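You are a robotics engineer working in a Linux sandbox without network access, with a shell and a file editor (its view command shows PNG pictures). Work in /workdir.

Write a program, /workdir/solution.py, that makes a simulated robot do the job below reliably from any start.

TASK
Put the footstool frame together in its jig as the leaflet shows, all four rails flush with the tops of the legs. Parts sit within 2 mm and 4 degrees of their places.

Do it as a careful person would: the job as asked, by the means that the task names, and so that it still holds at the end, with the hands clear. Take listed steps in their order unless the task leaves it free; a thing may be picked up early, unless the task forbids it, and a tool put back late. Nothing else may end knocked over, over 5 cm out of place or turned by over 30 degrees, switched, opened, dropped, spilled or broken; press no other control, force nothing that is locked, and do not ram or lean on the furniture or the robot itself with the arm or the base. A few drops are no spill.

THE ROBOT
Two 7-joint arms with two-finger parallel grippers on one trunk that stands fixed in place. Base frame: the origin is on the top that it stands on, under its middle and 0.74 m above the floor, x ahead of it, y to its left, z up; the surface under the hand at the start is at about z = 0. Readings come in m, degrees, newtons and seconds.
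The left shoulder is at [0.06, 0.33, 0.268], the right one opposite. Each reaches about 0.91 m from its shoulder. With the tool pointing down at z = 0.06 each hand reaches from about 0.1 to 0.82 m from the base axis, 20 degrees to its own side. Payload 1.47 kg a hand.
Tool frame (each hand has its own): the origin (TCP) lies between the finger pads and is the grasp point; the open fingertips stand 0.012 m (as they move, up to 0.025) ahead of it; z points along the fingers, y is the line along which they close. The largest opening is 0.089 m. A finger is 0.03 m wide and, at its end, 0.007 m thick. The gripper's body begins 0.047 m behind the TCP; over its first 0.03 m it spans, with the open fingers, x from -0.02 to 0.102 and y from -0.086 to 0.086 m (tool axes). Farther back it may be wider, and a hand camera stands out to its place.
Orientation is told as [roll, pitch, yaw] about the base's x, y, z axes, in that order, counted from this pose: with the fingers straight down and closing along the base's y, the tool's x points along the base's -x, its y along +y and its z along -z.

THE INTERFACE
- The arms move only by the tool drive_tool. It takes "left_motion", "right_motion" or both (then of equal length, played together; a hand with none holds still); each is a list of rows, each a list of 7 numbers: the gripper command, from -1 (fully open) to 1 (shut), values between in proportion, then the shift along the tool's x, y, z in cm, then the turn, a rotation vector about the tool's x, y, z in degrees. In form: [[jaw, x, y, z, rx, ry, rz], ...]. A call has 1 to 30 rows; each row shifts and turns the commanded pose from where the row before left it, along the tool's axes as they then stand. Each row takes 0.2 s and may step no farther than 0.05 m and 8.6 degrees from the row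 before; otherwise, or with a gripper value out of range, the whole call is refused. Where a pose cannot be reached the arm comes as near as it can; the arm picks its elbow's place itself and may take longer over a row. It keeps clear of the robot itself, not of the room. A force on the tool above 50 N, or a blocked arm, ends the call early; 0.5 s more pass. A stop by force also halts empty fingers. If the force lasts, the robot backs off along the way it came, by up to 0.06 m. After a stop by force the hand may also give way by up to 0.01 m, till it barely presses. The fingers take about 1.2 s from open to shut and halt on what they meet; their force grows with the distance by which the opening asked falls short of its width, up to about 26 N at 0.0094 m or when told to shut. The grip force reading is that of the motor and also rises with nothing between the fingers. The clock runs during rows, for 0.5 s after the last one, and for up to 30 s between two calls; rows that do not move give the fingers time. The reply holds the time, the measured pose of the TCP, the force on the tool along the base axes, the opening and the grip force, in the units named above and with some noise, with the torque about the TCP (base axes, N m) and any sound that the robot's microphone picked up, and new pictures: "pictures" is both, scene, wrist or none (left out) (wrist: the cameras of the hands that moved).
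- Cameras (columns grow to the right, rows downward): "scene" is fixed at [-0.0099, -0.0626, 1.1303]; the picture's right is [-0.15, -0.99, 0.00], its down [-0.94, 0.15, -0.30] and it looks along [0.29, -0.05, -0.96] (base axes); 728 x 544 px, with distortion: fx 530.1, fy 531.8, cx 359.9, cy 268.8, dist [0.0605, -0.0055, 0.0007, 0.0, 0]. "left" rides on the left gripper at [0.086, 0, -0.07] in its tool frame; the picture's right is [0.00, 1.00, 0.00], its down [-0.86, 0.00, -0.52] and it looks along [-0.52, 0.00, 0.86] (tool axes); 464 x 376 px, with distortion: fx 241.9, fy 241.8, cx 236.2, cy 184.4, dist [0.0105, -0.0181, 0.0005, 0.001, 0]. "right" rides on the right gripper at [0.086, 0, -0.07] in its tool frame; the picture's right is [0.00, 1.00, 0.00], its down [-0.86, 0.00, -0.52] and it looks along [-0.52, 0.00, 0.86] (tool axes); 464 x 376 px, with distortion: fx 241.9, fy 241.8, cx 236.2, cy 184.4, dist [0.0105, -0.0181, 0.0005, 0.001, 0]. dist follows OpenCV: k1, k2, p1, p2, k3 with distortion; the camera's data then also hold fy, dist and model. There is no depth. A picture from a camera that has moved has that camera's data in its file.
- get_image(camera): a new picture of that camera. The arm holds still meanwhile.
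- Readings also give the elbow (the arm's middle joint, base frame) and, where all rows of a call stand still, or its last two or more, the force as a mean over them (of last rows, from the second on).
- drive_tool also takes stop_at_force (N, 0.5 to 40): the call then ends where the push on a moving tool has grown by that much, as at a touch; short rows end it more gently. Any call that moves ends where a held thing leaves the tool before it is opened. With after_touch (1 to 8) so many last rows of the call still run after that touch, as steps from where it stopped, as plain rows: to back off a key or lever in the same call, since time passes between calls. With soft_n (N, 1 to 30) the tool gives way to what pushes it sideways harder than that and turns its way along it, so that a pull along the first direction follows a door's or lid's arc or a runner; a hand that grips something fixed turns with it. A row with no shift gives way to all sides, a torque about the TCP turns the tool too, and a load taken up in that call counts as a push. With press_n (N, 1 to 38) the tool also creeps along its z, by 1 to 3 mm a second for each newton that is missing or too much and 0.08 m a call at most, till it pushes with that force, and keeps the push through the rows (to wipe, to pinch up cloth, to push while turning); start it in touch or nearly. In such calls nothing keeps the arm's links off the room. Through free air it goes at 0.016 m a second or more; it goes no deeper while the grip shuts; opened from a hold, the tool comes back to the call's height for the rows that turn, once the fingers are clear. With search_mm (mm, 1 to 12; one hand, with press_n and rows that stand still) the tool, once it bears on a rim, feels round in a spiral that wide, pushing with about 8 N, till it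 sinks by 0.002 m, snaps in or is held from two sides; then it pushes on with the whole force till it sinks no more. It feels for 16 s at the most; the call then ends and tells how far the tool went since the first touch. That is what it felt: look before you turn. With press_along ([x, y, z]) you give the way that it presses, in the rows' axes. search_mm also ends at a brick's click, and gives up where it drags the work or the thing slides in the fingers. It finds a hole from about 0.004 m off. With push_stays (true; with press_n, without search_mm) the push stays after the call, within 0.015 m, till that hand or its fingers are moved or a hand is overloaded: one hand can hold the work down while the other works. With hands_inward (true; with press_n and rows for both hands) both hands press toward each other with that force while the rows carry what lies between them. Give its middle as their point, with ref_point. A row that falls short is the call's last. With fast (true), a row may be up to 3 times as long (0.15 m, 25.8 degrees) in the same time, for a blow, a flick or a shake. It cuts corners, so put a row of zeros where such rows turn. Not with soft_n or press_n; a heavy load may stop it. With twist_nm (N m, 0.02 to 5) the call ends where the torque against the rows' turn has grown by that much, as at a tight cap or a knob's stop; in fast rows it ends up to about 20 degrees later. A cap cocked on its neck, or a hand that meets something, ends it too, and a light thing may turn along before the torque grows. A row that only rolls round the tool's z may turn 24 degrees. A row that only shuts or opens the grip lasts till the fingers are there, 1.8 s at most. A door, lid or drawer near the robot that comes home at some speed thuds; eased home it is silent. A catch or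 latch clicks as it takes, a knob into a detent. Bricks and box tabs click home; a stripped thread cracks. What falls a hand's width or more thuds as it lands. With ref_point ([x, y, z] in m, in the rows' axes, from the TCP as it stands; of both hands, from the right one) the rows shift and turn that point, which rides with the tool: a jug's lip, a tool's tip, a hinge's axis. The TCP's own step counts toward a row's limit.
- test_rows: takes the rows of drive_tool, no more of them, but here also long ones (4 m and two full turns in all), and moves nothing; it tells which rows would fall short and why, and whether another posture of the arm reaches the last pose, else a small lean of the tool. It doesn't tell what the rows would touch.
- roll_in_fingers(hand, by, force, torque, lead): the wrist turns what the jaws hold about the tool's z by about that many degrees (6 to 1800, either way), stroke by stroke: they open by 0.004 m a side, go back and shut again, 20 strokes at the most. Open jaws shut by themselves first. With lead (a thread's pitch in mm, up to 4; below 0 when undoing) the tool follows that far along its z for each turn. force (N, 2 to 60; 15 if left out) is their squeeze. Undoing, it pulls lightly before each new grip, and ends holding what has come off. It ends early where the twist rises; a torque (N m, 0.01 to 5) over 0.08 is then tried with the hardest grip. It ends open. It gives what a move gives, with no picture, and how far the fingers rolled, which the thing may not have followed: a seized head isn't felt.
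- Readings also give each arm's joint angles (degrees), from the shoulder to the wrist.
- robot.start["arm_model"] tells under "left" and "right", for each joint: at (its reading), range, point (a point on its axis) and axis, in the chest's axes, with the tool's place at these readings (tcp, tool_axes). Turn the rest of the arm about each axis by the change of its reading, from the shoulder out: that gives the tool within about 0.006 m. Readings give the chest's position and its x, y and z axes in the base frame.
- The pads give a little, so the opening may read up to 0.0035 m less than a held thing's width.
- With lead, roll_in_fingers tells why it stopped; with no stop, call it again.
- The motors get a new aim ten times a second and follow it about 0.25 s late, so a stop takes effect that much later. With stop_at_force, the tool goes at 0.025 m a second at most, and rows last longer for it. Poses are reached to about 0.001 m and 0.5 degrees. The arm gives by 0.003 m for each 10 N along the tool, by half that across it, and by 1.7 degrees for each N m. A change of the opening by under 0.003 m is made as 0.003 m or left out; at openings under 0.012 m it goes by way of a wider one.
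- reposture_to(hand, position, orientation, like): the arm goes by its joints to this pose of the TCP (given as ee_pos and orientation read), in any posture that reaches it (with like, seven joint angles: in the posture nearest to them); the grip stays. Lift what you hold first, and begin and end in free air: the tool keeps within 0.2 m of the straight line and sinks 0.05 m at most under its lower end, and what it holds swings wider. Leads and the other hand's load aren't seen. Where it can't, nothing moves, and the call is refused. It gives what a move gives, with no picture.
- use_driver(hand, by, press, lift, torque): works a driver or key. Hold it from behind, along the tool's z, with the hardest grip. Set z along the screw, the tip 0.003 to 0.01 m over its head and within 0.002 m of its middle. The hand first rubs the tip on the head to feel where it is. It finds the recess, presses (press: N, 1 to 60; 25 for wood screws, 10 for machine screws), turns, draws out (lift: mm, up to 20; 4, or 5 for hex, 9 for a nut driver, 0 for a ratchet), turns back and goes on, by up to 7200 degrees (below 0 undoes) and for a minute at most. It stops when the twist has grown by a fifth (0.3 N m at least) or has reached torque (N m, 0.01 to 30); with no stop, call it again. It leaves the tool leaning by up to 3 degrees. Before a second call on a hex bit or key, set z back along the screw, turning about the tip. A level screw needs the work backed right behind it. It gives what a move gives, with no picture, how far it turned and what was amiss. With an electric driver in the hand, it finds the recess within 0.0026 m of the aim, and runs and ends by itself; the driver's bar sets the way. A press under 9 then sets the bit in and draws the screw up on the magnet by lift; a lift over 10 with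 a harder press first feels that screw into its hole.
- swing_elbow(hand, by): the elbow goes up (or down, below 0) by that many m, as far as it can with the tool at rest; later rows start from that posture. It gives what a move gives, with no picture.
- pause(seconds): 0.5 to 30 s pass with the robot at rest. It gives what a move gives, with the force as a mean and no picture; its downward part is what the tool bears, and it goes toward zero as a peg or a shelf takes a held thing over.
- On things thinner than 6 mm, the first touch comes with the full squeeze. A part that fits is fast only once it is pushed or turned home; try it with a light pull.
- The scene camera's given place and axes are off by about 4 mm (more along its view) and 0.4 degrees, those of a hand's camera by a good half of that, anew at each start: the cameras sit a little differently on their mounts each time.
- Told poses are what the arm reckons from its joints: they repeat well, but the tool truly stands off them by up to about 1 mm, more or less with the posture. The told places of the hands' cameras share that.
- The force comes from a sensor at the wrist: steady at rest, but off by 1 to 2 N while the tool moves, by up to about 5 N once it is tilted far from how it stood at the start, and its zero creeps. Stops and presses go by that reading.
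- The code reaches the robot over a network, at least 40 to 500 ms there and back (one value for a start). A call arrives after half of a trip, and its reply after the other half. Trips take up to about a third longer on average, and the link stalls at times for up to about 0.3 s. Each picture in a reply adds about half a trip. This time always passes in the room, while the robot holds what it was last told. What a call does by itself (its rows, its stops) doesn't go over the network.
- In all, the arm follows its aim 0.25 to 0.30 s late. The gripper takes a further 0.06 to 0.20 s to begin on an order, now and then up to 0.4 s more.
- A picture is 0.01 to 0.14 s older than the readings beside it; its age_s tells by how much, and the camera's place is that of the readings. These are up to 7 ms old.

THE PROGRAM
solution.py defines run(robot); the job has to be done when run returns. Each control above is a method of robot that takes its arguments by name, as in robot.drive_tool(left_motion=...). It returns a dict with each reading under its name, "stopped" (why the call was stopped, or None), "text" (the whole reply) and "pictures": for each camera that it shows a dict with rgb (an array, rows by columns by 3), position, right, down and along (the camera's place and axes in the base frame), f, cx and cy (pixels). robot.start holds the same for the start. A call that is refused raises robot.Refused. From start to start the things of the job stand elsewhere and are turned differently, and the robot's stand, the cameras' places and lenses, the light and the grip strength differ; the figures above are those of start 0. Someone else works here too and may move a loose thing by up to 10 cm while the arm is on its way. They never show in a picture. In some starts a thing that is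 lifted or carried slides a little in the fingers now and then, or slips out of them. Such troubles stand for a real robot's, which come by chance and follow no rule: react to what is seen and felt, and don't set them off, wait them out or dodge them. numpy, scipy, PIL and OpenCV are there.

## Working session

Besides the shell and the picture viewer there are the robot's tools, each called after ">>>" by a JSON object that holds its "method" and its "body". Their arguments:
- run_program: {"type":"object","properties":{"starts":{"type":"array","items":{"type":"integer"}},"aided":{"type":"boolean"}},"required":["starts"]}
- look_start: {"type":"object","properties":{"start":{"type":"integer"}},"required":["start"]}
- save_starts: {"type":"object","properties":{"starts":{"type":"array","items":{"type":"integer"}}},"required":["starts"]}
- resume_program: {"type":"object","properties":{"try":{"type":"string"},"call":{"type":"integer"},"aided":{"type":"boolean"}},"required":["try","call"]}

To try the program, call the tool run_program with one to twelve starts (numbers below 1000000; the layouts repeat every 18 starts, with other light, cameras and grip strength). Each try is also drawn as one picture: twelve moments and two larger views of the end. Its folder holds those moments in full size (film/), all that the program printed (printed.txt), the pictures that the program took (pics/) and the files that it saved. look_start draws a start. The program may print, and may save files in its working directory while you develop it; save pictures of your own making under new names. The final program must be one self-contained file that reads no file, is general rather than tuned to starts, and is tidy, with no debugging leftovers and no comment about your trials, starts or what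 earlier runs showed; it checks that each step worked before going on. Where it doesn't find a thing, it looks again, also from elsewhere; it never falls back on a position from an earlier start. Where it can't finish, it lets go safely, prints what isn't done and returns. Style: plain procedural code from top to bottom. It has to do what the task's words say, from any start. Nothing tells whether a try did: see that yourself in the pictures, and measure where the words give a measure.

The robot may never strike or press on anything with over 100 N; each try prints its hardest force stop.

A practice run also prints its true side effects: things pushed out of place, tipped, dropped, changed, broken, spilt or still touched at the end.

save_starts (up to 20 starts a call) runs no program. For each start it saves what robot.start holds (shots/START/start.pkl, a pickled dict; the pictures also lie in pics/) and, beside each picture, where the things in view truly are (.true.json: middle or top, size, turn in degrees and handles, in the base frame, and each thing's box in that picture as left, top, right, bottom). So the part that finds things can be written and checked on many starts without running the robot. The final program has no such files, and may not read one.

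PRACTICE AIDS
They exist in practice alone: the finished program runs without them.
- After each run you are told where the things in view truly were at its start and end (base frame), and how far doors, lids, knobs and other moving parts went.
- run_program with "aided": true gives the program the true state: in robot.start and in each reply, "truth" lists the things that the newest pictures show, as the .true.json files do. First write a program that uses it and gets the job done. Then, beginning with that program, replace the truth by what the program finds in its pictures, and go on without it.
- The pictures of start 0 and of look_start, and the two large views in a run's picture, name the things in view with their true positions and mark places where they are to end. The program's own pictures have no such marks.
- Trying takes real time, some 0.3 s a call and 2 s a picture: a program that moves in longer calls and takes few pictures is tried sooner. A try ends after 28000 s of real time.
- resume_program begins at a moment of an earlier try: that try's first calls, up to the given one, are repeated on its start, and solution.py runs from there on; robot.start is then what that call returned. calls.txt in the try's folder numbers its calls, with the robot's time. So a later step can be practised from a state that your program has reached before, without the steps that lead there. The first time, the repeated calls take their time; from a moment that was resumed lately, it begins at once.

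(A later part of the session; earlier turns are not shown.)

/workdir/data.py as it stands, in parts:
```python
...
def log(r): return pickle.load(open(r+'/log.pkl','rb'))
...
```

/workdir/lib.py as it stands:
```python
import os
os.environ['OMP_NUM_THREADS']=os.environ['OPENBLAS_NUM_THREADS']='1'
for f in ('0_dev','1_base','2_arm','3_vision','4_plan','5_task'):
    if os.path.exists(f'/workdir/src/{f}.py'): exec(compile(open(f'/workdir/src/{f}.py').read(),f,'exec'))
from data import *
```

```bash
cd /workdir && awk -F'[][|]' '$2>=560 && $2<=650' runs/018_start5/printed.txt | grep -v remeasure | cut -c1-220; echo ......; awk -F'[][|]' '$2>=1472 && $2<=1560' runs/018_start5/printed.txt | grep -v remeasure| cut -c1-220;  echo ......; awk -F'[][|]' '$2>=1860' runs/018_start5/printed.txt | cut -c1-220
```

```text
[560|797] locate (0.3 -0.1 0.4 | 0.01 -0.02 -0.02) 1.0 222
[560|797] home? leg 0.3 0.1 [-0.1 -0.  -0. ]
[560|802] MOVE left leg (139.9 -29.3 75.4 | 0.02 0.03 83.21) (0.0 0.0 50.0 | 180.00 0.00 -90.00) 4.4 0.06 []
[570|810] elbow [ 19.6 -44.5 -26.3 116.2 -18.5 104.3  25.5] [-26.1 -36.2  -2.2 117.1  -1.4  99.4   1.9] [0.0008 0.248 ]
[578|817] elbow [ -9.2 -65.2  63.8 133.4  54.1  90.1  24.7] [  9.5 -39.   58.3 136.4  34.7  70.6  41.2] [0.0008 0.1   ]
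[581|822] recheck leg (-0.4 0.3 -0.1 | -0.02 -0.00 0.17) 0.88 134
[588|829] recheck leg (0.2 1.0 -0.1 | -0.13 -0.01 -0.04) 0.91 146
[592|835] gripped 0.04 26.9 (-0.7 0.3 49.6 | 179.72 -0.13 -90.05) 0.94 [-0.5  0.   0.4]
[602|849] elbow [-74.4 -41.4 130.1  80.3  31.9  73.1 -36.4] [-84.3 -35.2 146.7  81.7  19.7  68.9 -29.8] [0.0006 0.1493]
[603|854] grip (2.5 -0.1 23.9 | 0.01 -0.36 -0.00) 0.3 local (-3.4 0.2 1.8 | 0.00 0.58 0.01) 0.19
[603|854] FAILED
[608|863] grip (8.3 -0.0 17.3 | -0.01 12.37 -0.00) 0.28 local (-3.7 0.1 2.4 | 0.00 0.28 0.01) 0.15
[618|878] elbow [-92.9  42.  155.  162.2 -19.4  58.4  33.4] [-98.1  40.5 160.1 162.4 -15.1  57.4  29.8] [0.0006 0.1499]
[620|883] grip (16.2 0.1 32.2 | -0.01 21.07 0.02) 0.47 local (1.4 -0.0 -1.7 | -0.00 -1.27 0.00) 0.17
[626|891] elbow [-84.3  25.9 146.  142.7  -6.7  80.   24.4] [-95.4  23.6 156.  142.9  -2.9  79.6  20.2] [0.0004 0.1363]
[627|897] grip (0.7 0.2 -0.5 | -0.01 -0.83 0.03) 0.36 local (0.7 0.2 -0.5 | -0.01 -0.83 0.03) 0.36
[634|905] elbow [-79.2  26.  151.1 143.4 -17.4  81.7  -7.2] [-93.2  23.6 163.7 143.8 -13.   80.1 -12.2] [1.000e-04 1.047e-01]
[635|909] grip (1.3 0.1 -1.0 | -0.00 -1.20 0.01) 0.45 local (1.3 0.1 -1.0 | -0.00 -1.20 0.01) 0.45
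[641|915] lower 12.0 -> -0.1 [-0.2  0.  -2. ] [0.04, -0.04, -0.02]
[643|918] not arrived left [0.0036 0.1512] stopped in row 8 (left hand): the force on the tool changed by as much as was asked; the commanded pose now lies on the row's line, as far along as the tool got
[643|918] lower 7.0 -> 3.6 [-0.3  0.3  0.1] [0.0, -0.04, -0.02]
......
[1472|1929] locate (-0.1 -0.4 0.4 | -0.00 -0.01 -0.02) 0.89 403
[1472|1929] home? long 0.2 -0.3 [0.  0.1 0. ]
[1472|1929] MOVE right long (530.8 -552.1 18.6 | -0.03 0.00 90.32) (-40.0 0.0 12.9 | 180.00 0.00 180.00) 9.6 0.032 []
[1486|1942] recheck short (1.2 0.2 -0.0 | 0.02 -0.01 0.15) 0.79 131
[1486|1942] recheck long (0.9 0.9 -0.0 | -0.00 -0.02 -0.08) 0.99 127
[1493|1947] recheck long (-0.1 0.0 -0.1 | -0.00 -0.01 0.03) 0.83 80
[1497|1952] gripped 0.012 27.8 (-39.9 0.6 12.7 | 180.00 0.22 -179.90) 0.84 [-1.1 -0.9 -0.8]
[1512|1972] elbow [ -4.5 -13.9  34.6 129.6   9.1  62.  -65.3] [ -4.5 -13.9  34.6 129.7   9.1  62.  -65.4] [0.0005 0.1035]
[1516|1979] grip (-0.2 0.1 -0.1 | 0.00 1.18 0.01) 0.59 local (-0.2 0.1 -0.1 | 0.00 1.18 0.01) 0.59
[1519|1985] grip (0.2 0.0 1.4 | 0.00 1.33 -0.04) 0.77 local (0.2 0.0 1.4 | 0.00 1.33 -0.04) 0.77
[1519|1985] locate (-0.7 -0.7 0.7 | -0.08 0.08 -0.05) 0.81 401
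[1519|1985] line up (-0.5 0.5 64.0 | 0.11 2.60 0.25) target (74.8 -0.2 144.0 | -0.02 0.02 -89.93)
[1525|1994] grip (-1.2 0.1 0.3 | 0.00 0.22 0.05) 0.41 local (-1.2 0.1 0.3 | 0.00 0.22 0.05) 0.41
[1525|1994] FAILED
[1531|2003] grip (-0.8 -0.0 -0.3 | 0.00 1.12 -0.01) 0.54 local (-0.8 -0.0 -0.3 | 0.00 1.12 -0.01) 0.54
[1545|2022] elbow [ 26.8  25.   32.4 118.2 -15.2  43.3  68.4] [ 41.4  22.2  17.2 118.4  -5.4  42.4  61.6] [0.0002 0.0927]
[1546|2027] grip (-1.4 -0.2 1.2 | 0.00 0.89 0.01) 0.73 local (-1.4 -0.2 1.2 | 0.00 0.89 0.01) 0.73
[1552|2034] lower 12.2 -> 1.1 [-0.4 -1.2  1.1] [0.13, 0.21, 0.07]
[1554|2037] not arrived right [0.006  0.3377] stopped in row 6 (right hand): the force on the tool changed by as much as was asked; the commanded pose now lies on the row's line, as far along as the tool got
[1554|2037] lower 7.3 -> 6.0 [-1.7 -1.  -0.6] [0.15, -0.29, 0.01]
......
[1862|2387] lower 6.3 -> 0.0 [-1.4 -1.1 -1.4] [0.2, -0.23, 0.01]
[1862|2387] TAP long 0.036 0 0.0 [0.   0.06]
[1863|2392] grip (0.1 -0.1 0.3 | 0.00 0.50 0.01) 0.71 local (0.1 -0.1 0.3 | 0.00 0.50 0.01) 0.71
[1863|2392] line up (0.5 -0.3 32.1 | 0.12 0.17 -0.00) target (74.7 -0.2 144.0 | -0.02 0.02 -89.98)
[1870|2401]    there (0.9 -0.2 1.4 | 0.13 -0.63 -0.00)
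[1871|2403] lower 2.3 -> 0.6 [-1.6 -1.3  1. ] [-0.18, -0.2, -0.01]
[1873|2407] not arrived right [0.0059 0.2811] stopped in row 6 (right hand): the force on the tool changed by as much as was asked; the commanded pose now lies on the row's line, as far along as the tool got
[1873|2407] lower 7.2 -> 5.9 [-2.  -1.4  0.4] [0.1, -0.23, 0.01]
[1875|2410] locate (-0.2 -0.3 0.6 | -0.10 0.02 -0.12) 0.83 234
[1875|2410] remeasure leg (-74.9 105.8 87.0 | 0.12 0.19 89.85) 0.73 24
[1875|2410] remeasure leg (74.7 104.8 87.0 | -0.05 0.08 0.31) 0.82 107
[1875|2410] remeasure long (-75.2 1.3 145.0 | -0.10 -0.04 -89.98) 0.84 16
[1875|2410] remeasure long (75.0 0.8 144.0 | -0.02 0.02 -89.95) 0.87 35
[1885|2420] locate (-0.7 -0.4 0.4 | -0.06 -0.00 0.02) 0.83 514
[1885|2420] remeasure leg (74.7 104.6 86.9 | -0.07 0.08 -0.03) 0.84 74
[1885|2420] remeasure long (74.9 0.3 144.0 | -0.02 -0.01 -90.05) 0.91 104
[1885|2420] home? long 0.3 -0.1 [-0.    0.62  0.  ]
[1885|2420] CAP
[1892|2427] elbow [-147.5   49.6  148.8  115.6  -24.   107.6   33.2] [-169.    41.8  157.1  116.7  -15.   102.2   20. ] [0.001  0.2447]
[1892|2427] reposture right [-169.    41.8  157.1  116.7  -15.   102.2   20. ]
```

```bash
cd /workdir && cat src/3_vision.py
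```

```text
# ---------------------------------------------------------------- pictures

MOUNT = shift(0.086, 0, -0.07) @ turn(Z, 90) @ turn(X, -31.14)
SHADE_AND_HUES = np.float32([[1 / 3, 1 / 3, 1 / 3], [2, -2, 0], [0, 1.3, -1.3]]).T


def make_view(job, hand, picture, opening):
    """A hand camera's picture with its pose and the pixels that the hand itself leaves free."""
    told = shift(*picture["position"])
    told[:3, :3] = Rotation.from_matrix(np.transpose([picture[key] for key in ("right", "down", "along")])).as_matrix()
    rgb = cv2.GaussianBlur(picture["rgb"].astype(np.float32), (0, 0), 0.6)
    tones = np.log(rgb + 10) @ SHADE_AND_HUES
    tones[..., 1:] = cv2.GaussianBlur(tones[..., 1:], (0, 0), 0.8)
    view = {"hand": hand, "lens": picture, "tool": told @ inv(MOUNT), "camera": told @ job["camera_error"][hand],
            "rgb": rgb, "tones": tones, "fingers": finger_boxes(opening), "free": np.zeros(rgb.shape[:2], np.uint8)}
    view["free"][4:-16, 4:-4] = 1
    for bounds in view["fingers"]:
        corners = project(view, moved(view["tool"], skin(bounds[None], 0.01) * [1.1, 1, 1.05]))
        cv2.fillConvexPoly(view["free"], cv2.convexHull(corners.clip(-2000, 2000).astype(np.int32)), 0)
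    field = edge_field(tones) * view["free"]
    view["edges"] = cv2.GaussianBlur(np.float32(np.dstack([field.real, field.imag])), (0, 0), 1.0)
    return view


def project(view, points):
    local = moved(inv(view["camera"]), points)
    depth = np.maximum(local[..., 2], 1e-3)
    x, y, lens = local[..., 0] / depth, local[..., 1] / depth, view["lens"]
    k1, k2, p1, p2 = lens["dist"][:4]
    square = np.minimum(x * x + y * y, 3)
    gain = 1 + k1 * square + k2 * square ** 2 + 2 * np.clip(p1 * y + p2 * x, -0.01, 0.01)
    return np.stack([lens["f"] * (x * gain + p2 * square) + lens["cx"],
                     lens["fy"] * (y * gain + p1 * square) + lens["cy"]], -1)


def sample(image, pixels, mode=cv2.INTER_LINEAR):
    return cv2.remap(image, pixels.clip(-9, 9999).astype(np.float32), None, mode)


def as_complex(vectors):
    return vectors[..., 0] + 1j * vectors[..., 1]


def edge_field(tones):
    """For each pixel the edge's normal as a squared complex number, about 1 long where the edge is clear."""
    gx, gy = (cv2.Sobel(tones, cv2.CV_32F, dx, 1 - dx, scale=1 / 8) for dx in (1, 0))
    energy = (gx * gx + gy * gy).sum(2)
    return ((gx + 1j * gy) ** 2).sum(2) / (0.5 * energy + cv2.GaussianBlur(energy, (0, 0), 2) + 0.025 ** 2)


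# ---------------------------------------------------------------- fitting edges

def in_sight(view, kind, pose):
    pixels = project(view, moved(pose, SHAPES[kind]["points"][::7]))
    return ((pixels > 0) & (pixels < view["free"].shape[::-1])).all(1).any()


def hidden(points, eye, pose, boxes, margin):
    """Which points a body hides from the eye."""
    local = moved(inv(pose), points)[:, None]
    rays = moved(inv(pose), eye[None]) - local + 1e-12
    a, b = (boxes[:, 0] - margin - local) / rays, (boxes[:, 1] + margin - local) / rays
    enter, leave = np.minimum(a, b).max(2), np.maximum(a, b).min(2)
    return ((enter < leave) & (leave > 0) & (enter < 1)).any(1)


def visible_edges(view, kind, pose, others):
    """Index, pixel and pixel step along the edge of each edge point in sight."""
    shape, eye = SHAPES[kind], view["camera"][:3, 3]
    points = moved(pose, shape["points"])
    pixels = project(view, points)
    index = np.nonzero(((pixels > 5) & (pixels < np.subtract(view["free"].shape[::-1], (6, 18)))).all(1))[0]
    bodies = [(pose, shape["boxes"], -5e-5), (view["tool"], view["fingers"], 0.0003)]
    for body in bodies + [(at, SHAPES[other]["boxes"], 0.002) for other, at in others]:
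        index = index[~hidden(points[index], eye, *body)]
    steps = project(view, points[index] + 0.005 * shape["tangents"][index] @ pose[:3, :3].T) - pixels[index]
    return index, as_complex(pixels[index]), as_complex(steps)


def clear_edges(view, kind, pose, others):
    """The edge points in sight that have no other edge close beside them, with their normals in the picture."""
    index, pixels, steps = visible_edges(view, kind, pose, others)
    along = steps / (np.abs(steps) + 1e-9)
    offsets = (pixels[None] - pixels[:, None]) / along[:, None]
    edge = SHAPES[kind]["edge"][index]
    crowded = ((np.abs(offsets.imag) < 2.2) & (np.abs(offsets.real) < 0.7 * np.abs(steps))
               & (np.abs((along[None] / along[:, None]).real) > 0.85) & (edge[None] != edge[:, None]))
    keep = ~crowded.any(1) & (np.abs(steps) > 0.7)
    if kind == "jig":
        keep &= SHAPES[kind]["points"][index, 2] > JIG_TOP - 1e-4
    return index[keep], pixels[keep], 1j * along[keep]


def find_edges(view, pixels, normals, reach):
    """Along each normal, the offset of the best edge nearby, its contrast, and which side is the brighter."""
    offsets = np.arange(-reach - 1.5, reach + 1.6, 0.5)
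    profile = 0
    for aside in (-0.8, 0, 0.8):
        spots = pixels[:, None] + normals[:, None] * (offsets + 1j * aside)
        profile = profile + sample(view["rgb"], np.dstack([spots.real, spots.imag]), cv2.INTER_CUBIC) / 3
    slope = profile[:, 2:] - profile[:, :-2]
    contrast = np.linalg.norm(slope @ (SHADE_AND_HUES * [1.7, 1.3, 1.3]), axis=2) / (profile.mean((1, 2))[:, None] + 25)
    before, here, after = contrast[:, :-2], contrast[:, 1:-1], contrast[:, 2:]
    peaks = np.where((here >= before) & (here > after), here, 0)
    best = np.arange(len(pixels)), (np.sqrt(peaks) * np.exp(-0.7 * (offsets[2:-2] / reach) ** 2)).argmax(1)
    fine = 0.25 * (before - after)[best] / np.minimum((before - 2 * here + after)[best], -1e-9)
    return offsets[2:-2][best[1]] + fine.clip(-0.5, 0.5), peaks[best], np.sign(slope[:, 1:-1].sum(2)[best])


def agreement(view, points, tangents):
    """How well the picture's edges run along the tangents at the points, from -1 to 1."""
    pixels = project(view, points)
    along = as_complex(project(view, points + 0.002 * tangents) - pixels) + 1e-9
    return -(as_complex(sample(view["edges"], pixels)) * (np.abs(along) / along) ** 2).real


def match_scores(views, kind, poses, stride=2):
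    """For each of a stack of poses near one another, how well the edges that face the cameras match the pictures."""
    points, tangents, outwards, edges = (SHAPES[kind][key][::stride] for key in ("points", "tangents", "outwards", "edge"))
    weights, scores = np.bincount(edges)[edges] ** -0.4, np.zeros(len(poses))
    for view in views:
        if in_sight(view, kind, poses[0]):
            facing = (outwards * (moved(inv(poses), view["camera"][None, :3, 3]) - points)).max(2) > 0
            scores += (facing * agreement(view, moved(poses, points), tangents @ np.swapaxes(poses[:, :3, :3], 1, 2))) @ weights
    return scores


def best_match(views, kind, poses):
    return poses[match_scores(views, kind, poses).argmax()]


def fit_edges(views, bodies, move, spreads, others=(), reaches=(3, 2, 1.5)):
    """Fit values, expected within their spreads of zero, so that the bodies, moved by move(view, values), lie on
    the pictures' edges. Returns the values, the share of edge points that found an edge, and how many are in sight.
    One more value, fitted along, is how far blur pushes every edge toward its brighter side."""
    spreads = np.append(spreads, 0.2)
    scaled, share, count = np.zeros(len(spreads)), 0.0, 0
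    nudges = np.vstack([np.zeros(len(spreads)), 1e-3 * np.eye(len(spreads))[:-1]])
    for reach in reaches:
        slopes, gaps, trusts, edges = [], [], [], []
        for view in views:
            if not any(in_sight(view, *body) for body in bodies):
                continue
            moves = np.array([move(view, values[:-1]) for values in (scaled + nudges) * spreads])
            for number, (kind, pose) in enumerate(bodies):
                rest = [(other, moves[0] @ at) for other, at in bodies if at is not pose]
                index, pixels, normals = clear_edges(view, kind, moves[0] @ pose, rest + list(others))
                if len(index) < 8:
                    continue
                offsets, contrast, brighter = find_edges(view, pixels, normals, reach)
                across = (as_complex(project(view, moved(moves @ pose, SHAPES[kind]["points"][index]))) / normals).real
                slopes.append(np.column_stack([(across[1:] - across[0]).T / 1e-3, brighter * spreads[-1]]))
                gaps.append(offsets - brighter * spreads[-1] * scaled[-1])
                trusts.append(np.clip(contrast / 0.04 - 0.7, 0, 1))
                edges.append(SHAPES[kind]["edge"][index] + 100 * number)
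        if not slopes:
            return np.zeros(len(spreads) - 1), 0.0, 0
        slopes, gaps, trusts, edges = map(np.concatenate, (slopes, gaps, trusts, edges))
        step = np.zeros(len(spreads))
        for width in reach * np.array([1, 0.7, 0.5, 0.35, 0.3, 0.3]):
            weights = trusts / (1 + ((gaps - slopes @ step) / width) ** 2) ** 2
            step = np.linalg.solve(slopes.T @ (slopes * weights[:, None]) + np.eye(len(step)),
                                   slopes.T @ (weights * gaps) - scaled)
        scaled += step
        share = np.average(trusts * (np.abs(gaps - slopes @ step) < 0.8), weights=np.bincount(edges)[edges] ** -0.4)
        count = len(gaps)
    return (scaled * spreads)[:-1], share, count


def evidence(view, kind, pose):
    """How much the edges in sight speak for a pose, a short edge counting nearly as much as a long one."""
    index = visible_edges(view, kind, pose, [])[0]
    if len(index) == 0:
        return 0.0
    points, tangents, edges = (SHAPES[kind][key][index] for key in ("points", "tangents", "edge"))
    return (agreement(view, moved(pose, points[None]), tangents @ pose[:3, :3].T)[0] - 0.2) @ np.bincount(edges)[edges] ** -0.6


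def about(frame, values):
    """A small move, told in a frame, as it acts in the base frame."""
    return frame @ twist(values) @ inv(frame)


def refine(views, kind, pose, spreads, others=(), reaches=(3, 2, 1.5), frame=None):
    """A pose fitted to the pictures, with its share and count of edge points. The spreads hold in the frame given,
    or else along the base's axes at the pose."""
    frame = shift(*pose[:3, 3]) if frame is None else frame
    values, share, count = fit_edges(views, [(kind, pose)], lambda _, change: about(frame, change), spreads, others, reaches)
    return about(frame, values) @ pose, share, count


ON_TABLE = (0.005, 0.005, 0.0005, 0.05, 0.05, 4)


def best_shift(views, bodies, others, shifts):
    """The shift that best puts the bodies' edges in sight on those of the pictures; near edges count most."""
    scores = np.zeros(len(shifts))
    for view, (kind, pose) in itertools.product(views, bodies):
        index = clear_edges(view, kind, pose, [body for body in bodies if body[1] is not pose] + others)[0]
        if len(index):
            points, tangents, edges = (SHAPES[kind][key][index] for key in ("points", "tangents", "edge"))
            points = moved(pose, points)
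            weights = np.bincount(edges)[edges] ** -0.4 / np.linalg.norm(points - view["camera"][:3, 3], axis=1)
            scores += agreement(view, points + shifts[:, None], tangents @ pose[:3, :3].T) @ weights
    return shift(*shifts[scores.argmax()])


def locate(job, view, but):
    """Correct a view's pose so that the jig and what sits in it, but for one part, appear where they are known to be."""
    fixed = [("jig", job["jig"])] + [(part["kind"], part["pose"]) for part in parts_in(job, "seated") if part is not but]
    others = [(part["kind"], part["pose"]) for part in parts_in(job, "loose") + [but]]
    shifts = np.array(list(itertools.product(steps(0.003, 0.0005), steps(0.003, 0.0005), steps(0.001, 0.001))))
    rough = best_shift([view], fixed, others, shifts)
    values, share, count = fit_edges([view], fixed, lambda _, change: inv(about(view["tool"], change)) @ rough,
                                     (0.001, 0.001, 0.001, 0.15, 0.15, 0.15), others)
    note('locate', show(inv(view["tool"]) @ inv(rough) @ view["tool"] @ twist(values)), round(share, 2), count)  # dev
    if share > 0.45 and count > 40:
        correction = inv(rough) @ about(view["tool"], values)
        view["tool"], view["camera"] = correction @ view["tool"], correction @ view["camera"]
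    return share > 0.45 and count > 40


def bodies_of(job, but):
    """Kind and pose of all known things that may hide the given one."""
    bodies = [(kind, job[kind]) for kind in ("jig", "leaflet") if job[kind] is not None and kind != but]
    return bodies + [(part["kind"], part["pose"]) for part in job["parts"] if part is not but and part["state"] != "lost"]


# ---------------------------------------------------------------- finding things on the table

CELL = 0.003


def level_map(views, height, area, channels=slice(3)):
    """The edges of all views drawn onto a level plane, where only those at that height agree."""
    xs, ys = (np.arange(low, high, CELL) for low, high in area.T)
    grid = np.dstack(np.broadcast_arrays(xs[None], ys[:, None], height))
    total, weight = 0, 0.5
    for view in views:
        pixels = project(view, grid)
        free = cv2.erode(sample(view["free"], pixels, cv2.INTER_NEAREST), np.ones((3, 3)))
        trust = free * np.minimum(1, 0.5 / np.linalg.norm(grid - view["camera"][:3, 3], axis=2)) ** 3
        total = total + edge_field(sample(view["tones"], pixels)[..., channels]) * trust
        weight = weight + trust
    return (total / weight).astype(np.complex64)


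def guesses(field, area, kind, rest, yaws, count, side=1):
    """The poses at which the outline of a shape's top (side 1) or bottom (side -1) best matches a level map."""
    shape = SHAPES[kind]
    points, tangents = moved(rest, shape["points"]), shape["tangents"] @ rest[:3, :3].T
    top = side * points[:, 2] > (side * points[:, 2]).max() - 1e-4
    weights = np.bincount(shape["edge"][top])[shape["edge"][top]] ** -0.4
    size = [fft.next_fast_len(length + 75) for length in field.shape]
    spectrum = fft.fft2(field, size)
    best, best_yaw = np.zeros(field.shape, np.float32), np.zeros(field.shape)
    for yaw in yaws:
        spin = np.exp(1j * np.radians(yaw))
        cells = np.round(as_complex(points[top]) * spin / CELL)
        pattern = np.zeros(size, np.complex64)
        np.add.at(pattern, (cells.imag.astype(int), cells.real.astype(int)),
                  (1j * as_complex(tangents[top]) * spin) ** 2 * weights / weights.sum())
        score = fft.ifft2(spectrum * fft.fft2(pattern).conj()).real[:len(field), :field.shape[1]]
        best_yaw[score > best] = yaw
        best = np.maximum(best, score)
    rows, columns = np.nonzero((best == cv2.dilate(best, np.ones((7, 7)))) & (best > 0.1))
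    order = np.argsort(-best[rows, columns])[:count]
    return [shift(*(area[0] + CELL * np.array([column, row]))) @ turn(Z, best_yaw[row, column]) @ rest
            for row, column in zip(rows[order], columns[order])]


def find_jig(job, views):
    """Find the jig, and with it how each camera sits on its mount."""
    def move(view, values):
        error = values[6:12] if view["hand"] == "left" else values[12:]
        return inv(about(view["camera"], error)) @ about(guess, values)

    spreads = ON_TABLE + (0.002, 0.002, 0.003, 0.2, 0.2, 0.25) * 2
    for guess in guesses(level_map(views, JIG_TOP, TABLE), TABLE, "jig", np.eye(4), np.arange(-90, 90, 2.5), 3):
        values, share, count = fit_edges(views, [("jig", guess)], move, spreads, reaches=(4, 3, 2, 1.5))
        if share > 0.6 and count > 500:
            job["jig"] = guess @ twist(values)
            job["camera_error"] = {"left": twist(values[6:12]), "right": twist(values[12:])}
            for view in views:
                view["camera"] = view["camera"] @ job["camera_error"][view["hand"]]
            note('jig', show(job["jig"]), round(share, 2), *map(show, job["camera_error"].values()))  # dev
            return


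def find_leaflet(views):
    """The leaflet's board, from its lower edge and then its two sloping sides."""
    field, rest = level_map(views, 0.005, TABLE, slice(1, 3)), shift(z=0.005) @ turn(Y, LEAFLET_LEAN)
    slides = np.array([shift(x, y) @ turn(Z, yaw) @ rest for y in steps(0.09, 0.004)
                       for x in steps(0.003, 0.003) for yaw in steps(0.7, 0.7)])
    fits = [refine(views, "leaflet", best_match(views, "leaflet", guess @ slides), ON_TABLE)
            for guess in guesses(field, TABLE, "leaflet", np.eye(4), np.arange(-40, 41, 1.5), 5, side=-1)]
    pose, share, count = max(fits, key=lambda fit: fit[1] ** 2 * fit[2], default=(None, 0, 0))
    note('leaflet', show(pose), round(share, 2), count)  # dev
    return pose if share > 0.6 and count > 150 else None


BEHIND_LEAFLET = box((0, 0.2), (-0.2, 0.2), (-0.1, 0.3))[None]


def steps(limit, step):
    """Values from -limit to limit, the smallest first."""
    return sorted(np.arange(-round(limit / step), round(limit / step) + 1) * step, key=abs)


def unexplained(view, bodies):
    """The view without the edges of the known things."""
    known = np.zeros_like(view["free"])
    for kind, pose in bodies:
        if kind == "leaflet":
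            corners = project(view, moved(pose, SHAPES[kind]["points"]))
            cv2.fillConvexPoly(known, cv2.convexHull(corners.clip(-2000, 2000).astype(np.int32)), 1)
        _, pixels, along = visible_edges(view, kind, pose, [body for body in bodies if body[1] is not pose])
        ends = np.stack([pixels - 0.6 * along, pixels + 0.6 * along], 1)
        cv2.polylines(known, np.dstack([ends.real, ends.imag]).round().astype(np.int32), False, 1)
    free = view["free"] * (1 - cv2.dilate(known, np.ones((5, 5))))
    return dict(view, free=free, edges=view["edges"] * free[..., None])


def straight_edges(view):
    """The straight edges of a picture, each as the rays from the camera through its two ends."""
    found, lens = [np.array([[[0, 0], [99, 0]]], np.float32)], view["lens"]
    for tones, gain in zip(np.moveaxis(view["tones"], 2, 0), (90, 250, 250)):
        lines = cv2.createLineSegmentDetector().detect(np.uint8(np.clip(128 + gain * (tones - np.median(tones)), 0, 255)))[0]
        found += [] if lines is None else [lines.reshape(-1, 2, 2)]
    ends = np.concatenate(found)
    free = sample(view["free"], np.linspace(ends[:, 0], ends[:, 1], 9), cv2.INTER_NEAREST).mean(0)
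    matrix = np.array([[lens["f"], 0, lens["cx"]], [0, lens["fy"], lens["cy"]], [0, 0, 1]])
    flat = cv2.undistortPoints(ends.reshape(-1, 1, 2), matrix, np.array(lens["dist"])).reshape(-1, 2, 2)
    rays = np.dstack([flat, np.ones((len(flat), 2))]) @ view["camera"][:3, :3].T
    return rays[(free > 0.5) & (np.linalg.norm(ends[:, 1] - ends[:, 0], axis=1) > 16)]


def crossed_edges(eyes, rays):
    """Ends of the lines over the table that a straight edge of one picture and one of another may both show."""
    planes = [np.cross(ends[:, 0], ends[:, 1]) for ends in rays]
    planes = [normals / np.linalg.norm(normals, axis=1, keepdims=True) for normals in planes]
    hits = [eyes[a] + rays[a][:, None] * ((planes[b] @ (eyes[b] - eyes[a]))[:, None]
                                          / (np.einsum("iek,jk->ije", rays[a], planes[b]) + 1e-12))[..., None]
            for a, b in ((0, 1), (1, 0))]
    ends = np.concatenate([hits[0], np.swapaxes(hits[1], 0, 1)], 2)
    over_table = ((ends > [*TABLE[0], -0.005]) & (ends < [*TABLE[1], 0.26])).all((2, 3)) & (ends[..., 2].max(2) > 0.006)
    ends = ends[over_table & (np.abs(planes[0] @ planes[1].T) < 0.97)]
    order = np.einsum("nek,nk->ne", ends, ends[:, 1] - ends[:, 0]).argsort(1)
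    ends = np.take_along_axis(ends, order[..., None], 1)[order[:, 0] // 2 != order[:, 1] // 2]
    shared, whole = (np.linalg.norm(ends[:, a] - ends[:, b], axis=1) for a, b in ((1, 2), (0, 3)))
    return ends[(shared > 0.03) & (shared > 0.4 * whole) & (whole > 0.06) & (whole < 0.3)][:, [0, 3]]


def lines_in_space(job, views, count):
    """Frames with x along the straight edges over the table on which the views agree best."""
    edges = [(view["camera"][:3, 3], straight_edges(view)) for view in views]
    ends = np.concatenate([crossed_edges(*zip(a, b)) for a, b in itertools.combinations(edges, 2)])
    ends = ends[np.abs(ends[..., 1] - job["jig"][1, 3] + 0.08).max(1) < 0.69]
    for arm in job["arms"].values():
        ends = ends[np.linalg.norm(ends.mean(1)[:, :2] - arm["points"][0, :2], axis=1) > 0.08][:32000]
    if len(ends) == 0:
        return
    points, lengths = np.linspace(ends[:, 0], ends[:, 1], 10, axis=1), np.linalg.norm(ends[:, 1] - ends[:, 0], axis=1)
    along = (ends[:, 1] - ends[:, 0]) / lengths[:, None]
    seen = sum(agreement(view, points, along[:, None]).mean(1) for view in views)
    shown = sum(sample(view["free"], project(view, points), cv2.INTER_NEAREST).mean(1) for view in views)
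    scores = seen / (shown + 3) * lengths ** 0.25
    for _ in range(count):
        best = scores.argmax()
        frame = shift(*ends[best].mean(0))
        frame[:3, :3] = Rotation.align_vectors(along[[best]], X[None])[0].as_matrix()
        local = moved(inv(frame), ends)
        scores[(np.linalg.norm(local[..., 1:], axis=2).max(1) < 0.009) & (np.abs(local[..., 0].mean(1)) < 0.1)] = -1
        yield frame


LENGTHWISE = {"leg": (turn(Y, 90), turn(Y, -90)), "long": (np.eye(4), turn(X, 180)), "short": (np.eye(4), turn(X, 180))}


def fits_in(kind, poses, bodies):
    """Which poses keep a part over the table and out of the known things."""
    cloud = moved(poses, skin(SHAPES[kind]["bounds"][None] + [[0.004], [-0.004]], 0.02))
    free = cloud[..., 2].min(-1) > -0.001
    for other, at in bodies:
        boxes = BEHIND_LEAFLET if other == "leaflet" else SHAPES[other]["boxes"]
        free &= inside(boxes, moved(inv(at), cloud)).mean(-1) < 0.04
    return free


def parts_on_line(views, kinds, line, bodies):
    """The likely kinds and poses of a part that has one of its long edges on a line."""
    found = []
    for kind in kinds:
        lying = LENGTHWISE[kind]
        _, wide, high = size_along(kind, lying[0][:3, :3].T) / 2
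        rolls = np.array([line @ turn(X, roll) @ shift(0, side * wide, high) for roll in range(0, 360, 10)
                          for side in ((1,) if kind == "leg" else (1, -1))])
        scores = np.max([match_scores(views, kind, rolls @ way, 5) for way in lying], axis=0)
        scores[moved(rolls @ lying[0], SHAPES[kind]["points"][::5])[..., 2].min(1) < -0.02] = -1
        poses = np.array([roll @ shift(slide) @ way for roll in rolls[np.argsort(-scores)[:2]] for way in lying
                          for slide in steps(0.075, 0.003)])
        scores = match_scores(views, kind, poses, 3) * fits_in(kind, poses, bodies)
        found.append((scores.max(), kind, poses[scores.argmax()]))
    return [(kind, pose) for score, kind, pose in found if score > 0.55 * max(1, *(rival[0] for rival in found))]


def best_slide(views, kind, pose):
    """The pose slid along the part, and perhaps turned over, to where it matches best."""
    lying = LENGTHWISE[kind]
    return best_match(views, kind, np.array([pose @ inv(lying[0]) @ shift(slide) @ way
                                             for way in lying for slide in steps(0.021, 0.0015)]))


def settled(views, kind, pose, bodies):
    """A guess at a part's pose fitted to the views, and how well it then shows. If it shows about as well resting
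    on the table, it is taken to do so."""
    pose, share, count = refine(views, kind, pose, (0.004, 0.004, 0.004, 4, 4, 4), bodies, (4, 3, 2))
    if share < 0.3:
        return 0.0, kind, pose
    pose, share, count = refine(views, kind, best_slide(views, kind, pose), (0.002, 0.002, 0.002, 2, 2, 2), bodies)
    level = squared(pose)
    level[2, 3] = size_along(kind, level[2, :3]) / 2
    if np.linalg.norm(moved(level - pose, SHAPES[kind]["points"]), axis=1).max() < 0.015:
        level = refine(views, kind, level, ON_TABLE, bodies, (5, 3, 2))[0]
        level, level_share, _ = refine(views, kind, level if kind == "leg" else best_slide(views, kind, level), ON_TABLE, bodies)
        if level_share > share - 0.04:
            pose, share = level, level_share
    return share * count / (count + 40), kind, pose


def wood_of(views, pose):
    """Which rail's wood shows along a rail at this pose: against the table, oak is yellow and walnut red."""
    hues = []
    for view in views:
        pixels = project(view, moved(pose, np.linspace(-0.09 * X, 0.09 * X, 30)))[None]
        tones = sample(view["tones"], pixels)[sample(view["free"], pixels, cv2.INTER_NEAREST) > 0]
        hues += list((tones - np.median(view["tones"][::4, ::4][view["free"][::4, ::4] > 0], axis=0)) @ [0, -1, 1])
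    return "long" if hues and np.median(hues) > -0.11 else "short"


def missing_kinds(job):
    return [kind for kind in COUNT if sum(part["kind"] == kind for part in job["parts"]) < COUNT[kind]]


def find_parts(job, views):
    """Add the missing parts to the job's, however they stand, lie or lean, the plainest first."""
    known = None
    while missing_kinds(job) and known != len(job["parts"]):
        known, bodies = len(job["parts"]), bodies_of(job, None)
        rest = [unexplained(view, bodies) for view in views]
        tries = [guess for line in lines_in_space(job, rest, 24) for guess in parts_on_line(rest, missing_kinds(job), line, bodies)]
        if "leg" in missing_kinds(job):
            tops = level_map(rest, LEG_HEIGHT, TABLE)
            tries += [("leg", pose) for pose in guesses(tops, TABLE, "leg", shift(z=LEG_HEIGHT / 2), range(0, 90, 6), 8)]
        fits = [settled(views, kind, pose, bodies) for k, (kind, pose) in enumerate(tries)
                if not any(other == kind and close(at, pose, 0.004, 8) for other, at in tries[:k])]
        fits = sorted((fit for fit in fits if fit[1] in ("leg", wood_of(views, fit[2]))), key=lambda fit: -fit[0])
        for share, kind, pose in fits:
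            if share > max(0.48, fits[0][0] - 0.15) and kind in missing_kinds(job) and fits_in(kind, pose, bodies_of(job, None)):
                job["parts"].append({"kind": kind, "pose": pose, "state": "loose"})
                note('found', kind, show(pose), round(share, 2))  # dev
```

```bash
cd /workdir && awk -F'[][|]' '$2>=225 && $2<=392' runs/018_start14/printed.txt | grep -v -E "remeasure|hub|no route" | cut -c1-170
```

```text
[226|353] elbow [ 28.   16.8  43.7 108.6 -13.2  59.7 -12.3] [ 27.9  16.8  43.7 108.7 -13.1  59.6 -12.4] [0.0008 0.2044]
[227|360] grip (4.6 0.1 31.6 | 0.03 -6.79 -0.01) 0.75 local (-2.7 -0.2 2.0 | 0.01 0.24 -0.01) 0.29
[233|368] elbow [ 22.2   7.2  45.9 115.1  -3.3  53.7 -20.7] [ 22.3   7.3  45.9 115.   -3.4  53.8 -20.6] [1.00e-04 1.95e-01]
[234|372] grip (0.3 -0.1 -0.2 | 0.04 -1.08 -0.01) 0.69 local (-0.3 -0.2 0.4 | 0.05 -0.94 -0.02) 0.63
[237|379] grip (-0.5 -0.1 0.5 | 0.04 0.11 -0.01) 0.69 local (-0.5 -0.1 0.5 | 0.04 0.11 -0.01) 0.69
[237|379] locate (1.0 -0.3 -0.8 | -0.02 -0.03 0.03) 1.0 194
[237|379] line up (1.5 1.6 44.9 | 1.27 -0.19 -0.32) target (-75.0 -105.0 87.0 | 0.00 0.00 0.00)
[243|391] grip (-0.6 -0.0 0.5 | 0.04 1.08 0.01) 0.81 local (-0.2 -0.0 0.2 | 0.04 0.07 -0.01) 0.72
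[243|391] locate (0.8 -0.5 -0.5 | -0.03 -0.06 -0.01) 1.0 186
[243|391] line up (0.2 -1.2 21.0 | -1.28 -0.12 0.19) target (-75.0 -105.0 87.0 | 0.00 0.00 0.00)
[247|395]    there (-0.3 -0.7 0.1 | -0.08 -0.02 0.28)
[249|398] not arrived left [0.0024 0.3784] stopped in row 8 (left hand): the force on the tool changed by as much as was asked; the commanded pose now lies on the row's l
[249|398] lower 6.1 -> 2.3 [-0.2  0.5  0.4] [-0.08, 0.0, 0.0]
[249|398] TAP leg 0.013999999999999999 0 2.3 [1.9  0.05]
[252|406] grip (0.4 0.1 -0.4 | 0.01 0.09 -0.00) 0.82 local (0.4 0.1 -0.4 | 0.01 0.09 -0.00) 0.82
[252|406] locate (1.0 -0.5 -0.6 | -0.04 -0.03 -0.02) 1.0 187
[252|406] line up (0.1 -0.7 16.9 | -0.36 0.08 0.21) target (-75.0 -105.0 87.0 | 0.00 0.00 0.00)
[256|410]    there (0.1 -0.7 2.4 | -0.16 -0.22 -0.36)
[258|414] not arrived left [0.0064 0.2818] stopped in row 6 (left hand): the force on the tool changed by as much as was asked; the commanded pose now lies on the row's l
[258|414] lower 4.5 -> 6.3 [0.4 0.4 0.3] [-0.08, 0.02, -0.01]
[258|414] TAP leg 0.013999999999999999 1 6.3 [1.8  0.05]
[260|421] grip (-4.9 -0.1 5.6 | 0.03 1.53 -0.02) 0.75 local (-3.3 -0.1 4.1 | 0.03 1.11 -0.03) 0.68
[260|421] locate (0.9 -0.5 -0.4 | -0.01 -0.04 0.01) 1.0 189
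[260|421] line up (0.2 1.4 13.3 | -1.60 -0.10 -0.25) target (-75.0 -105.0 87.0 | 0.00 0.00 0.00)
[265|427]    there (0.4 1.6 -0.3 | 0.20 -0.20 0.26)
[268|430] not arrived left [0.0034 0.2656] stopped in row 8 (left hand): the force on the tool changed by as much as was asked; the commanded pose now lies on the row's l
[268|430] lower 6.4 -> 3.4 [-0.3  0.3  0.3] [0.01, -0.06, 0.01]
[268|430] TAP leg 0.013999999999999999 2 3.4 [ 1.8  -0.04]
[270|439] grip (0.2 -0.1 0.2 | 0.04 -1.16 -0.02) 0.75 local (0.2 -0.1 0.2 | 0.04 -1.16 -0.02) 0.75
[270|439] locate (0.8 -0.8 -0.3 | -0.03 -0.03 0.00) 1.0 206
[270|439] line up (0.4 2.6 16.2 | 1.26 -0.15 0.27) target (-75.0 -105.0 87.0 | 0.00 0.00 0.00)
[274|444]    there (-0.3 1.0 -0.1 | -0.04 0.45 0.21)
[277|448] not arrived left [0.0028 0.2673] stopped in row 8 (left hand): the force on the tool changed by as much as was asked; the commanded pose now lies on the row's l
[277|448] lower 6.3 -> 2.8 [0.2 0.5 0.2] [0.0, -0.02, 0.01]
[277|448] TAP leg 0.013999999999999999 3 2.8 [ 1.7  -0.03]
[279|456] grip (-0.1 -0.1 0.1 | 0.04 -0.01 -0.02) 0.73 local (-0.1 -0.1 0.1 | 0.04 -0.01 -0.02) 0.73
[279|456] locate (0.9 -0.4 -0.4 | -0.02 -0.03 0.01) 1.0 196
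[279|456] line up (0.1 1.5 16.4 | 0.03 0.29 0.31) target (-75.0 -105.0 87.0 | 0.00 0.00 0.00)
[283|460]    there (0.0 -0.5 -0.3 | -0.16 -0.20 -0.13)
[286|464] lower 6.4 -> 2.7 [-0.5  1.6  3.6] [0.01, 0.05, -0.01]
[286|464] TAP leg 0.013999999999999999 4 2.7 [ 5.1  -0.04]
[289|472] grip (-0.2 -0.0 0.2 | 0.03 -0.05 -0.01) 0.72 local (-0.2 -0.0 0.2 | 0.03 -0.05 -0.01) 0.72
[289|472] locate (0.9 -0.6 -0.6 | -0.03 -0.02 0.01) 1.0 189
[289|472] line up (-0.5 -0.0 15.8 | -0.12 -0.18 -0.16) target (-75.0 -105.0 87.0 | 0.00 0.00 0.00)
[293|479]    there (-0.3 0.1 -0.6 | 0.07 0.31 -0.22)
[296|484] lower 6.6 -> -0.8 [-0.8  0.2 -1.8] [-0.07, 0.17, -0.01]
[296|484] TAP leg 0.013999999999999999 5 -0.8 [-0.3   0.04]
[297|489] grip (-0.2 0.1 0.2 | 0.04 -0.29 -0.01) 0.76 local (-0.2 0.1 0.2 | 0.04 -0.29 -0.01) 0.76
[297|489] line up (-0.1 0.1 9.7 | 0.10 0.45 -0.13) target (-75.0 -105.0 87.0 | 0.00 0.00 0.00)
[300|494]    there (-0.5 -0.1 0.4 | -0.20 0.05 0.01)
[302|496] lower 2.1 -> 0.2 [-0.4  0.3 -1. ] [-0.02, 0.12, -0.03]
[305|503] not arrived left [0.0036 0.0394] stopped in row 11 (left hand): the force on the tool changed by as much as was asked; the commanded pose now lies on the row's 
[305|503] lower 7.1 -> 3.6 [-0.2  0.6  0.3] [-0.01, 0.13, -0.02]
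[315|515] locate (1.0 -0.5 -0.7 | -0.02 -0.03 0.00) 1.0 192
[315|515] home? leg 0.3 0.0 [0.03 0.   0.  ]
[315|517] MOVE left leg (406.5 239.2 74.5 | -0.00 -0.05 -0.68) (0.0 0.0 50.0 | 180.00 0.00 -0.00) 4.3 0.06 []
[325|530] elbow [ -6.5 -22.3  19.4 140.2   8.1  61.1   7.5] [ -6.4 -22.3  19.6 140.2   8.   61.1   7.5] [0.0005 0.2255]
[328|536] recheck leg (0.1 -0.4 -0.2 | 0.01 0.01 -0.35) 0.96 112
[328|536] recheck leg (0.1 -1.2 -0.2 | 0.03 -0.03 -0.09) 0.91 131
[336|544] recheck leg (-1.0 -0.1 0.1 | 0.02 -0.11 0.47) 0.94 147
[340|554] gripped 0.04 27.9 (-1.4 0.3 49.9 | -179.55 0.17 -0.33) 0.87 [0.2 0.3 0. ]
[351|575] elbow [ 29.2  31.1  32.8  87.7 -17.7  67.2 -25.1] [ 39.6  28.4  19.   88.1  -9.8  65.8 -29.8] [0.0006 0.2505]
[352|581] grip (5.7 0.0 31.7 | -0.04 -3.88 0.03) 0.93 local (1.7 0.0 -1.8 | 0.00 1.17 0.00) 0.31
[352|582] side step [0. 0.] -0.003419270569590436 -0.003419270569590436
[352|594] FAILED
[370|622] grip (0.1 -0.1 -0.3 | -0.06 -0.06 0.02) 0.87 local (0.1 -0.1 -0.3 | -0.06 -0.06 0.02) 0.87
[381|641] grip (-0.0 -0.1 0.2 | -0.05 -0.01 -0.02) 0.88 local (-0.0 -0.1 0.2 | -0.05 -0.01 -0.02) 0.88
[387|648] lower 11.6 -> -0.2 [ 0.   0.2 -1.7] [-0.03, 0.01, 0.0]
[390|652] not arrived left [0.003  0.0883] stopped in row 9 (left hand): the force on the tool changed by as much as was asked; the commanded pose now lies on the row's l
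[390|652] lower 6.9 -> 3.0 [-0.2  0.1  0. ] [0.0, 0.01, 0.0]
```

```bash
cd /workdir && cat g1.py g3.py data.py; cat ed.py mkres.py
```

```text
exec(open("lib.py").read())
import sys
def view_of(e):
    return make_view(e['job'],e['hand'],e['picture'],e['opening'])
def draw_on(im,view,kind,pose,col,s=2,others=()):
    idx,px,_=visible_edges(view,kind,pose,list(others))
    for p in px: cv2.circle(im,(int((p.real+.5)*s),int((p.imag+.5)*s)),1,col,-1)
def big(e,s=2): return cv2.resize(e['picture']['rgb'][...,::-1].copy(),None,fx=s,fy=s,interpolation=cv2.INTER_CUBIC)
def sheet(ims,cols,out):
    H,W=ims[0].shape[:2];M=np.zeros((-(-len(ims)//cols)*H,cols*W,3),np.uint8)
    for k,im in enumerate(ims): M[k//cols*H:k//cols*H+H,k%cols*W:k%cols*W+W]=im
    cv2.imwrite(out,M)
if __name__=='__main__':
    ims=[]
    for a in sys.argv[1:]:
        r,ts=a.split(':');L=log('runs/'+r)
        for t in map(float,ts.split(',')):
            e=min(L,key=lambda e:abs(e['reading']['t']-t));v=view_of(e);im=big(e,1.5)
            ld=e['job']['load'][e['hand']]
            if ld is not None: draw_on(im,v,ld['kind'],v['tool']@ld['grip'],(0,255,0),1.5)
            cv2.putText(im,'%s %.0f %s'%(r,e['reading']['t'],e['tag']),(5,20),0,0.6,(0,255,255),2);ims.append(im)
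    sheet(ims,min(2,len(ims)),'tmp/a.png')
from g1 import *
ims=[]
for a in sys.argv[1:]:
    r,ts=a.split(':');L=log('runs/'+r)
    for t in map(float,ts.split(',')):
        e=min(L,key=lambda e:abs(e['reading']['t']-t));v=view_of(e);im=big(e,2);job=e['job']
        bs=[('jig',job['jig'])]+[(p['kind'],p['pose']) for p in job['parts'] if p['state']=='seated']
        ld=job['load'][e['hand']]
        if ld is not None: bs.append((ld['kind'],v['tool']@ld['grip']))
        if os.environ.get('D'):
          for k,p in bs: draw_on(im,v,k,p,{'jig':(255,0,0),'leg':(0,0,255)}.get(k,(0,255,0)),2,[b for b in bs if b[1] is not p])
        cv2.putText(im,'%s %.0f %s'%(r,e['reading']['t'],e['tag']),(5,20),0,0.6,(0,255,255),2);ims.append(im)
sheet(ims,min(2,len(ims)),'tmp/a.png')
import pickle,glob,json,numpy as np
np.set_printoptions(precision=3,suppress=True,linewidth=170)
RUNS=sorted(glob.glob('runs/00[678]_start*'),key=lambda r:int(r.split('start')[1])%18)
NAME={'slotted leg':'leg','long oak rail':'long','short walnut rail':'short','footstool leaflet':'leaflet'}
def truth(k):
    T=[]
    for f in glob.glob(f'shots/{k%18}/pics/*.true.json'):
        for t in json.load(open(f))['things']:
            if t['name'] in NAME and not any(np.allclose(t['centre'],u[1],atol=.003) for u in T): T.append((NAME[t['name']],np.array(t['centre']),t['yaw']))
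    if k%18==15 and sum(t[0]=='short' for t in T)<2: T.append(('short',np.array([0.196,-0.224,0.018]),-19.))
    return T
def log(r): return pickle.load(open(r+'/log.pkl','rb'))
def num(r): return int(r.split('start')[1])
def sub(f,a,b,n=1):
    s=open(f).read(); assert s.count(a)>=1,(f,a); 
    if n==1: assert s.count(a)==1,(f,a,s.count(a))
    open(f,'w').write(s.replace(a,b))
def between(f,a,b,new):
    s=open(f).read(); i=s.index(a); j=s.index(b,i) if b else len(s)
    open(f,'w').write(s[:i]+new+s[j:])
B,A,V,P,T=['src/%s.py'%n for n in('1_base','2_arm','3_vision','4_plan','5_task')]
# usage: mkres.py run t bodyfile : builds a solution.py that starts from the logged job state nearest to t
import sys,pickle,base64,subprocess,zlib
r,t,body=sys.argv[1],float(sys.argv[2]),sys.argv[3]
L=pickle.load(open(f'runs/{r}/log.pkl','rb'));e=min(L,key=lambda e:abs(e['reading']['t']-t))
job=e['job'];job.setdefault('failed',{'left':[],'right':[]})
subprocess.run('./build.sh')
s=open('solution.py').read()
s+='''

def run(robot):
    import base64,zlib
    job=_pickle.loads(zlib.decompress(base64.b64decode(%r)))
    job.update(robot=robot,reading=robot.pause(seconds=0.5));_JOB['job']=job
    try: body(job)
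    finally: dump()
'''%base64.b64encode(zlib.compress(pickle.dumps(job)))+open(body).read()
open('solution.py','w').write(s)
calls=[l.split() for l in open(f'runs/{r}/calls.txt')]
print(e['tag'],e['reading']['t'],[c for c in calls if c[3]=='get_image' and 0<=float(c[1])-e['reading']['t']+0.06<1.5][:1])
```

```bash
cd /workdir && python - <<'E'
from data import *
L=log('runs/018_start14')
for e in L:
    t=e['reading']['t']
    if 205<t<245 or 335<t<375: print(round(t,1),e['tag'],e['reading']['left_ee_pos'],e['reading']['left_wrist_force'],e['reading']['left_wrist_torque'],e['reading']['left_gripper_width'],e['reading']['left_grip_force'])
E
awk '$2>=338 && $2<=356' runs/018_start14/calls.txt | cut -c1-200; python g1.py 018_start14:227,352 018_start5:603,1525
```

```text
211.6 around [0.4259, 0.1522, 0.1256] [0.1, 0.4, 0.1] [-0.04, 0.01, 0.0] 0.0605 0.0
215.9 gripped [0.4258, 0.1522, 0.1256] [0.1, 0.4, 0.2] [-0.07, 0.04, 0.0] 0.04 28.0
227.4 brought [0.2574, -0.1552, 0.1833] [0.0, 0.8, -0.2] [0.02, 0.07, 0.01] 0.04 27.6
234.3 brought [0.2572, -0.1464, 0.2127] [0.1, 0.3, -1.5] [-0.03, 0.02, 0.0] 0.04 28.3
237.3 seat [0.2572, -0.1464, 0.2127] [0.0, 0.4, -1.5] [-0.04, 0.0, 0.0] 0.04 27.8
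242.8 seat [0.2559, -0.1461, 0.1893] [0.1, 0.4, -1.3] [-0.04, 0.02, 0.0] 0.04 27.3
335.6 around [0.4066, 0.2379, 0.1246] [0.0, 0.2, -0.1] [-0.01, 0.0, -0.01] 0.0595 0.1
340.1 gripped [0.4066, 0.2379, 0.1246] [0.2, 0.3, 0.0] [-0.03, 0.03, -0.01] 0.04 27.9
352.5 brought [0.407, -0.1554, 0.1799] [-1.9, 0.7, -2.1] [0.1, 0.33, 0.0] 0.04 27.2
370.4 empty [0.4076, -0.1555, 0.22] [0.0, 0.3, -1.8] [-0.03, -0.01, -0.01] 0.04 27.4
185 338.6 s drive_tool
186 340.1 s pause
187 340.6 s get_image
188 342.3 s drive_tool
189 343.4 s test_rows
190 349.3 s drive_tool
191 351.0 s swing_elbow
192 352.5 s pause
193 353.0 s get_image
```

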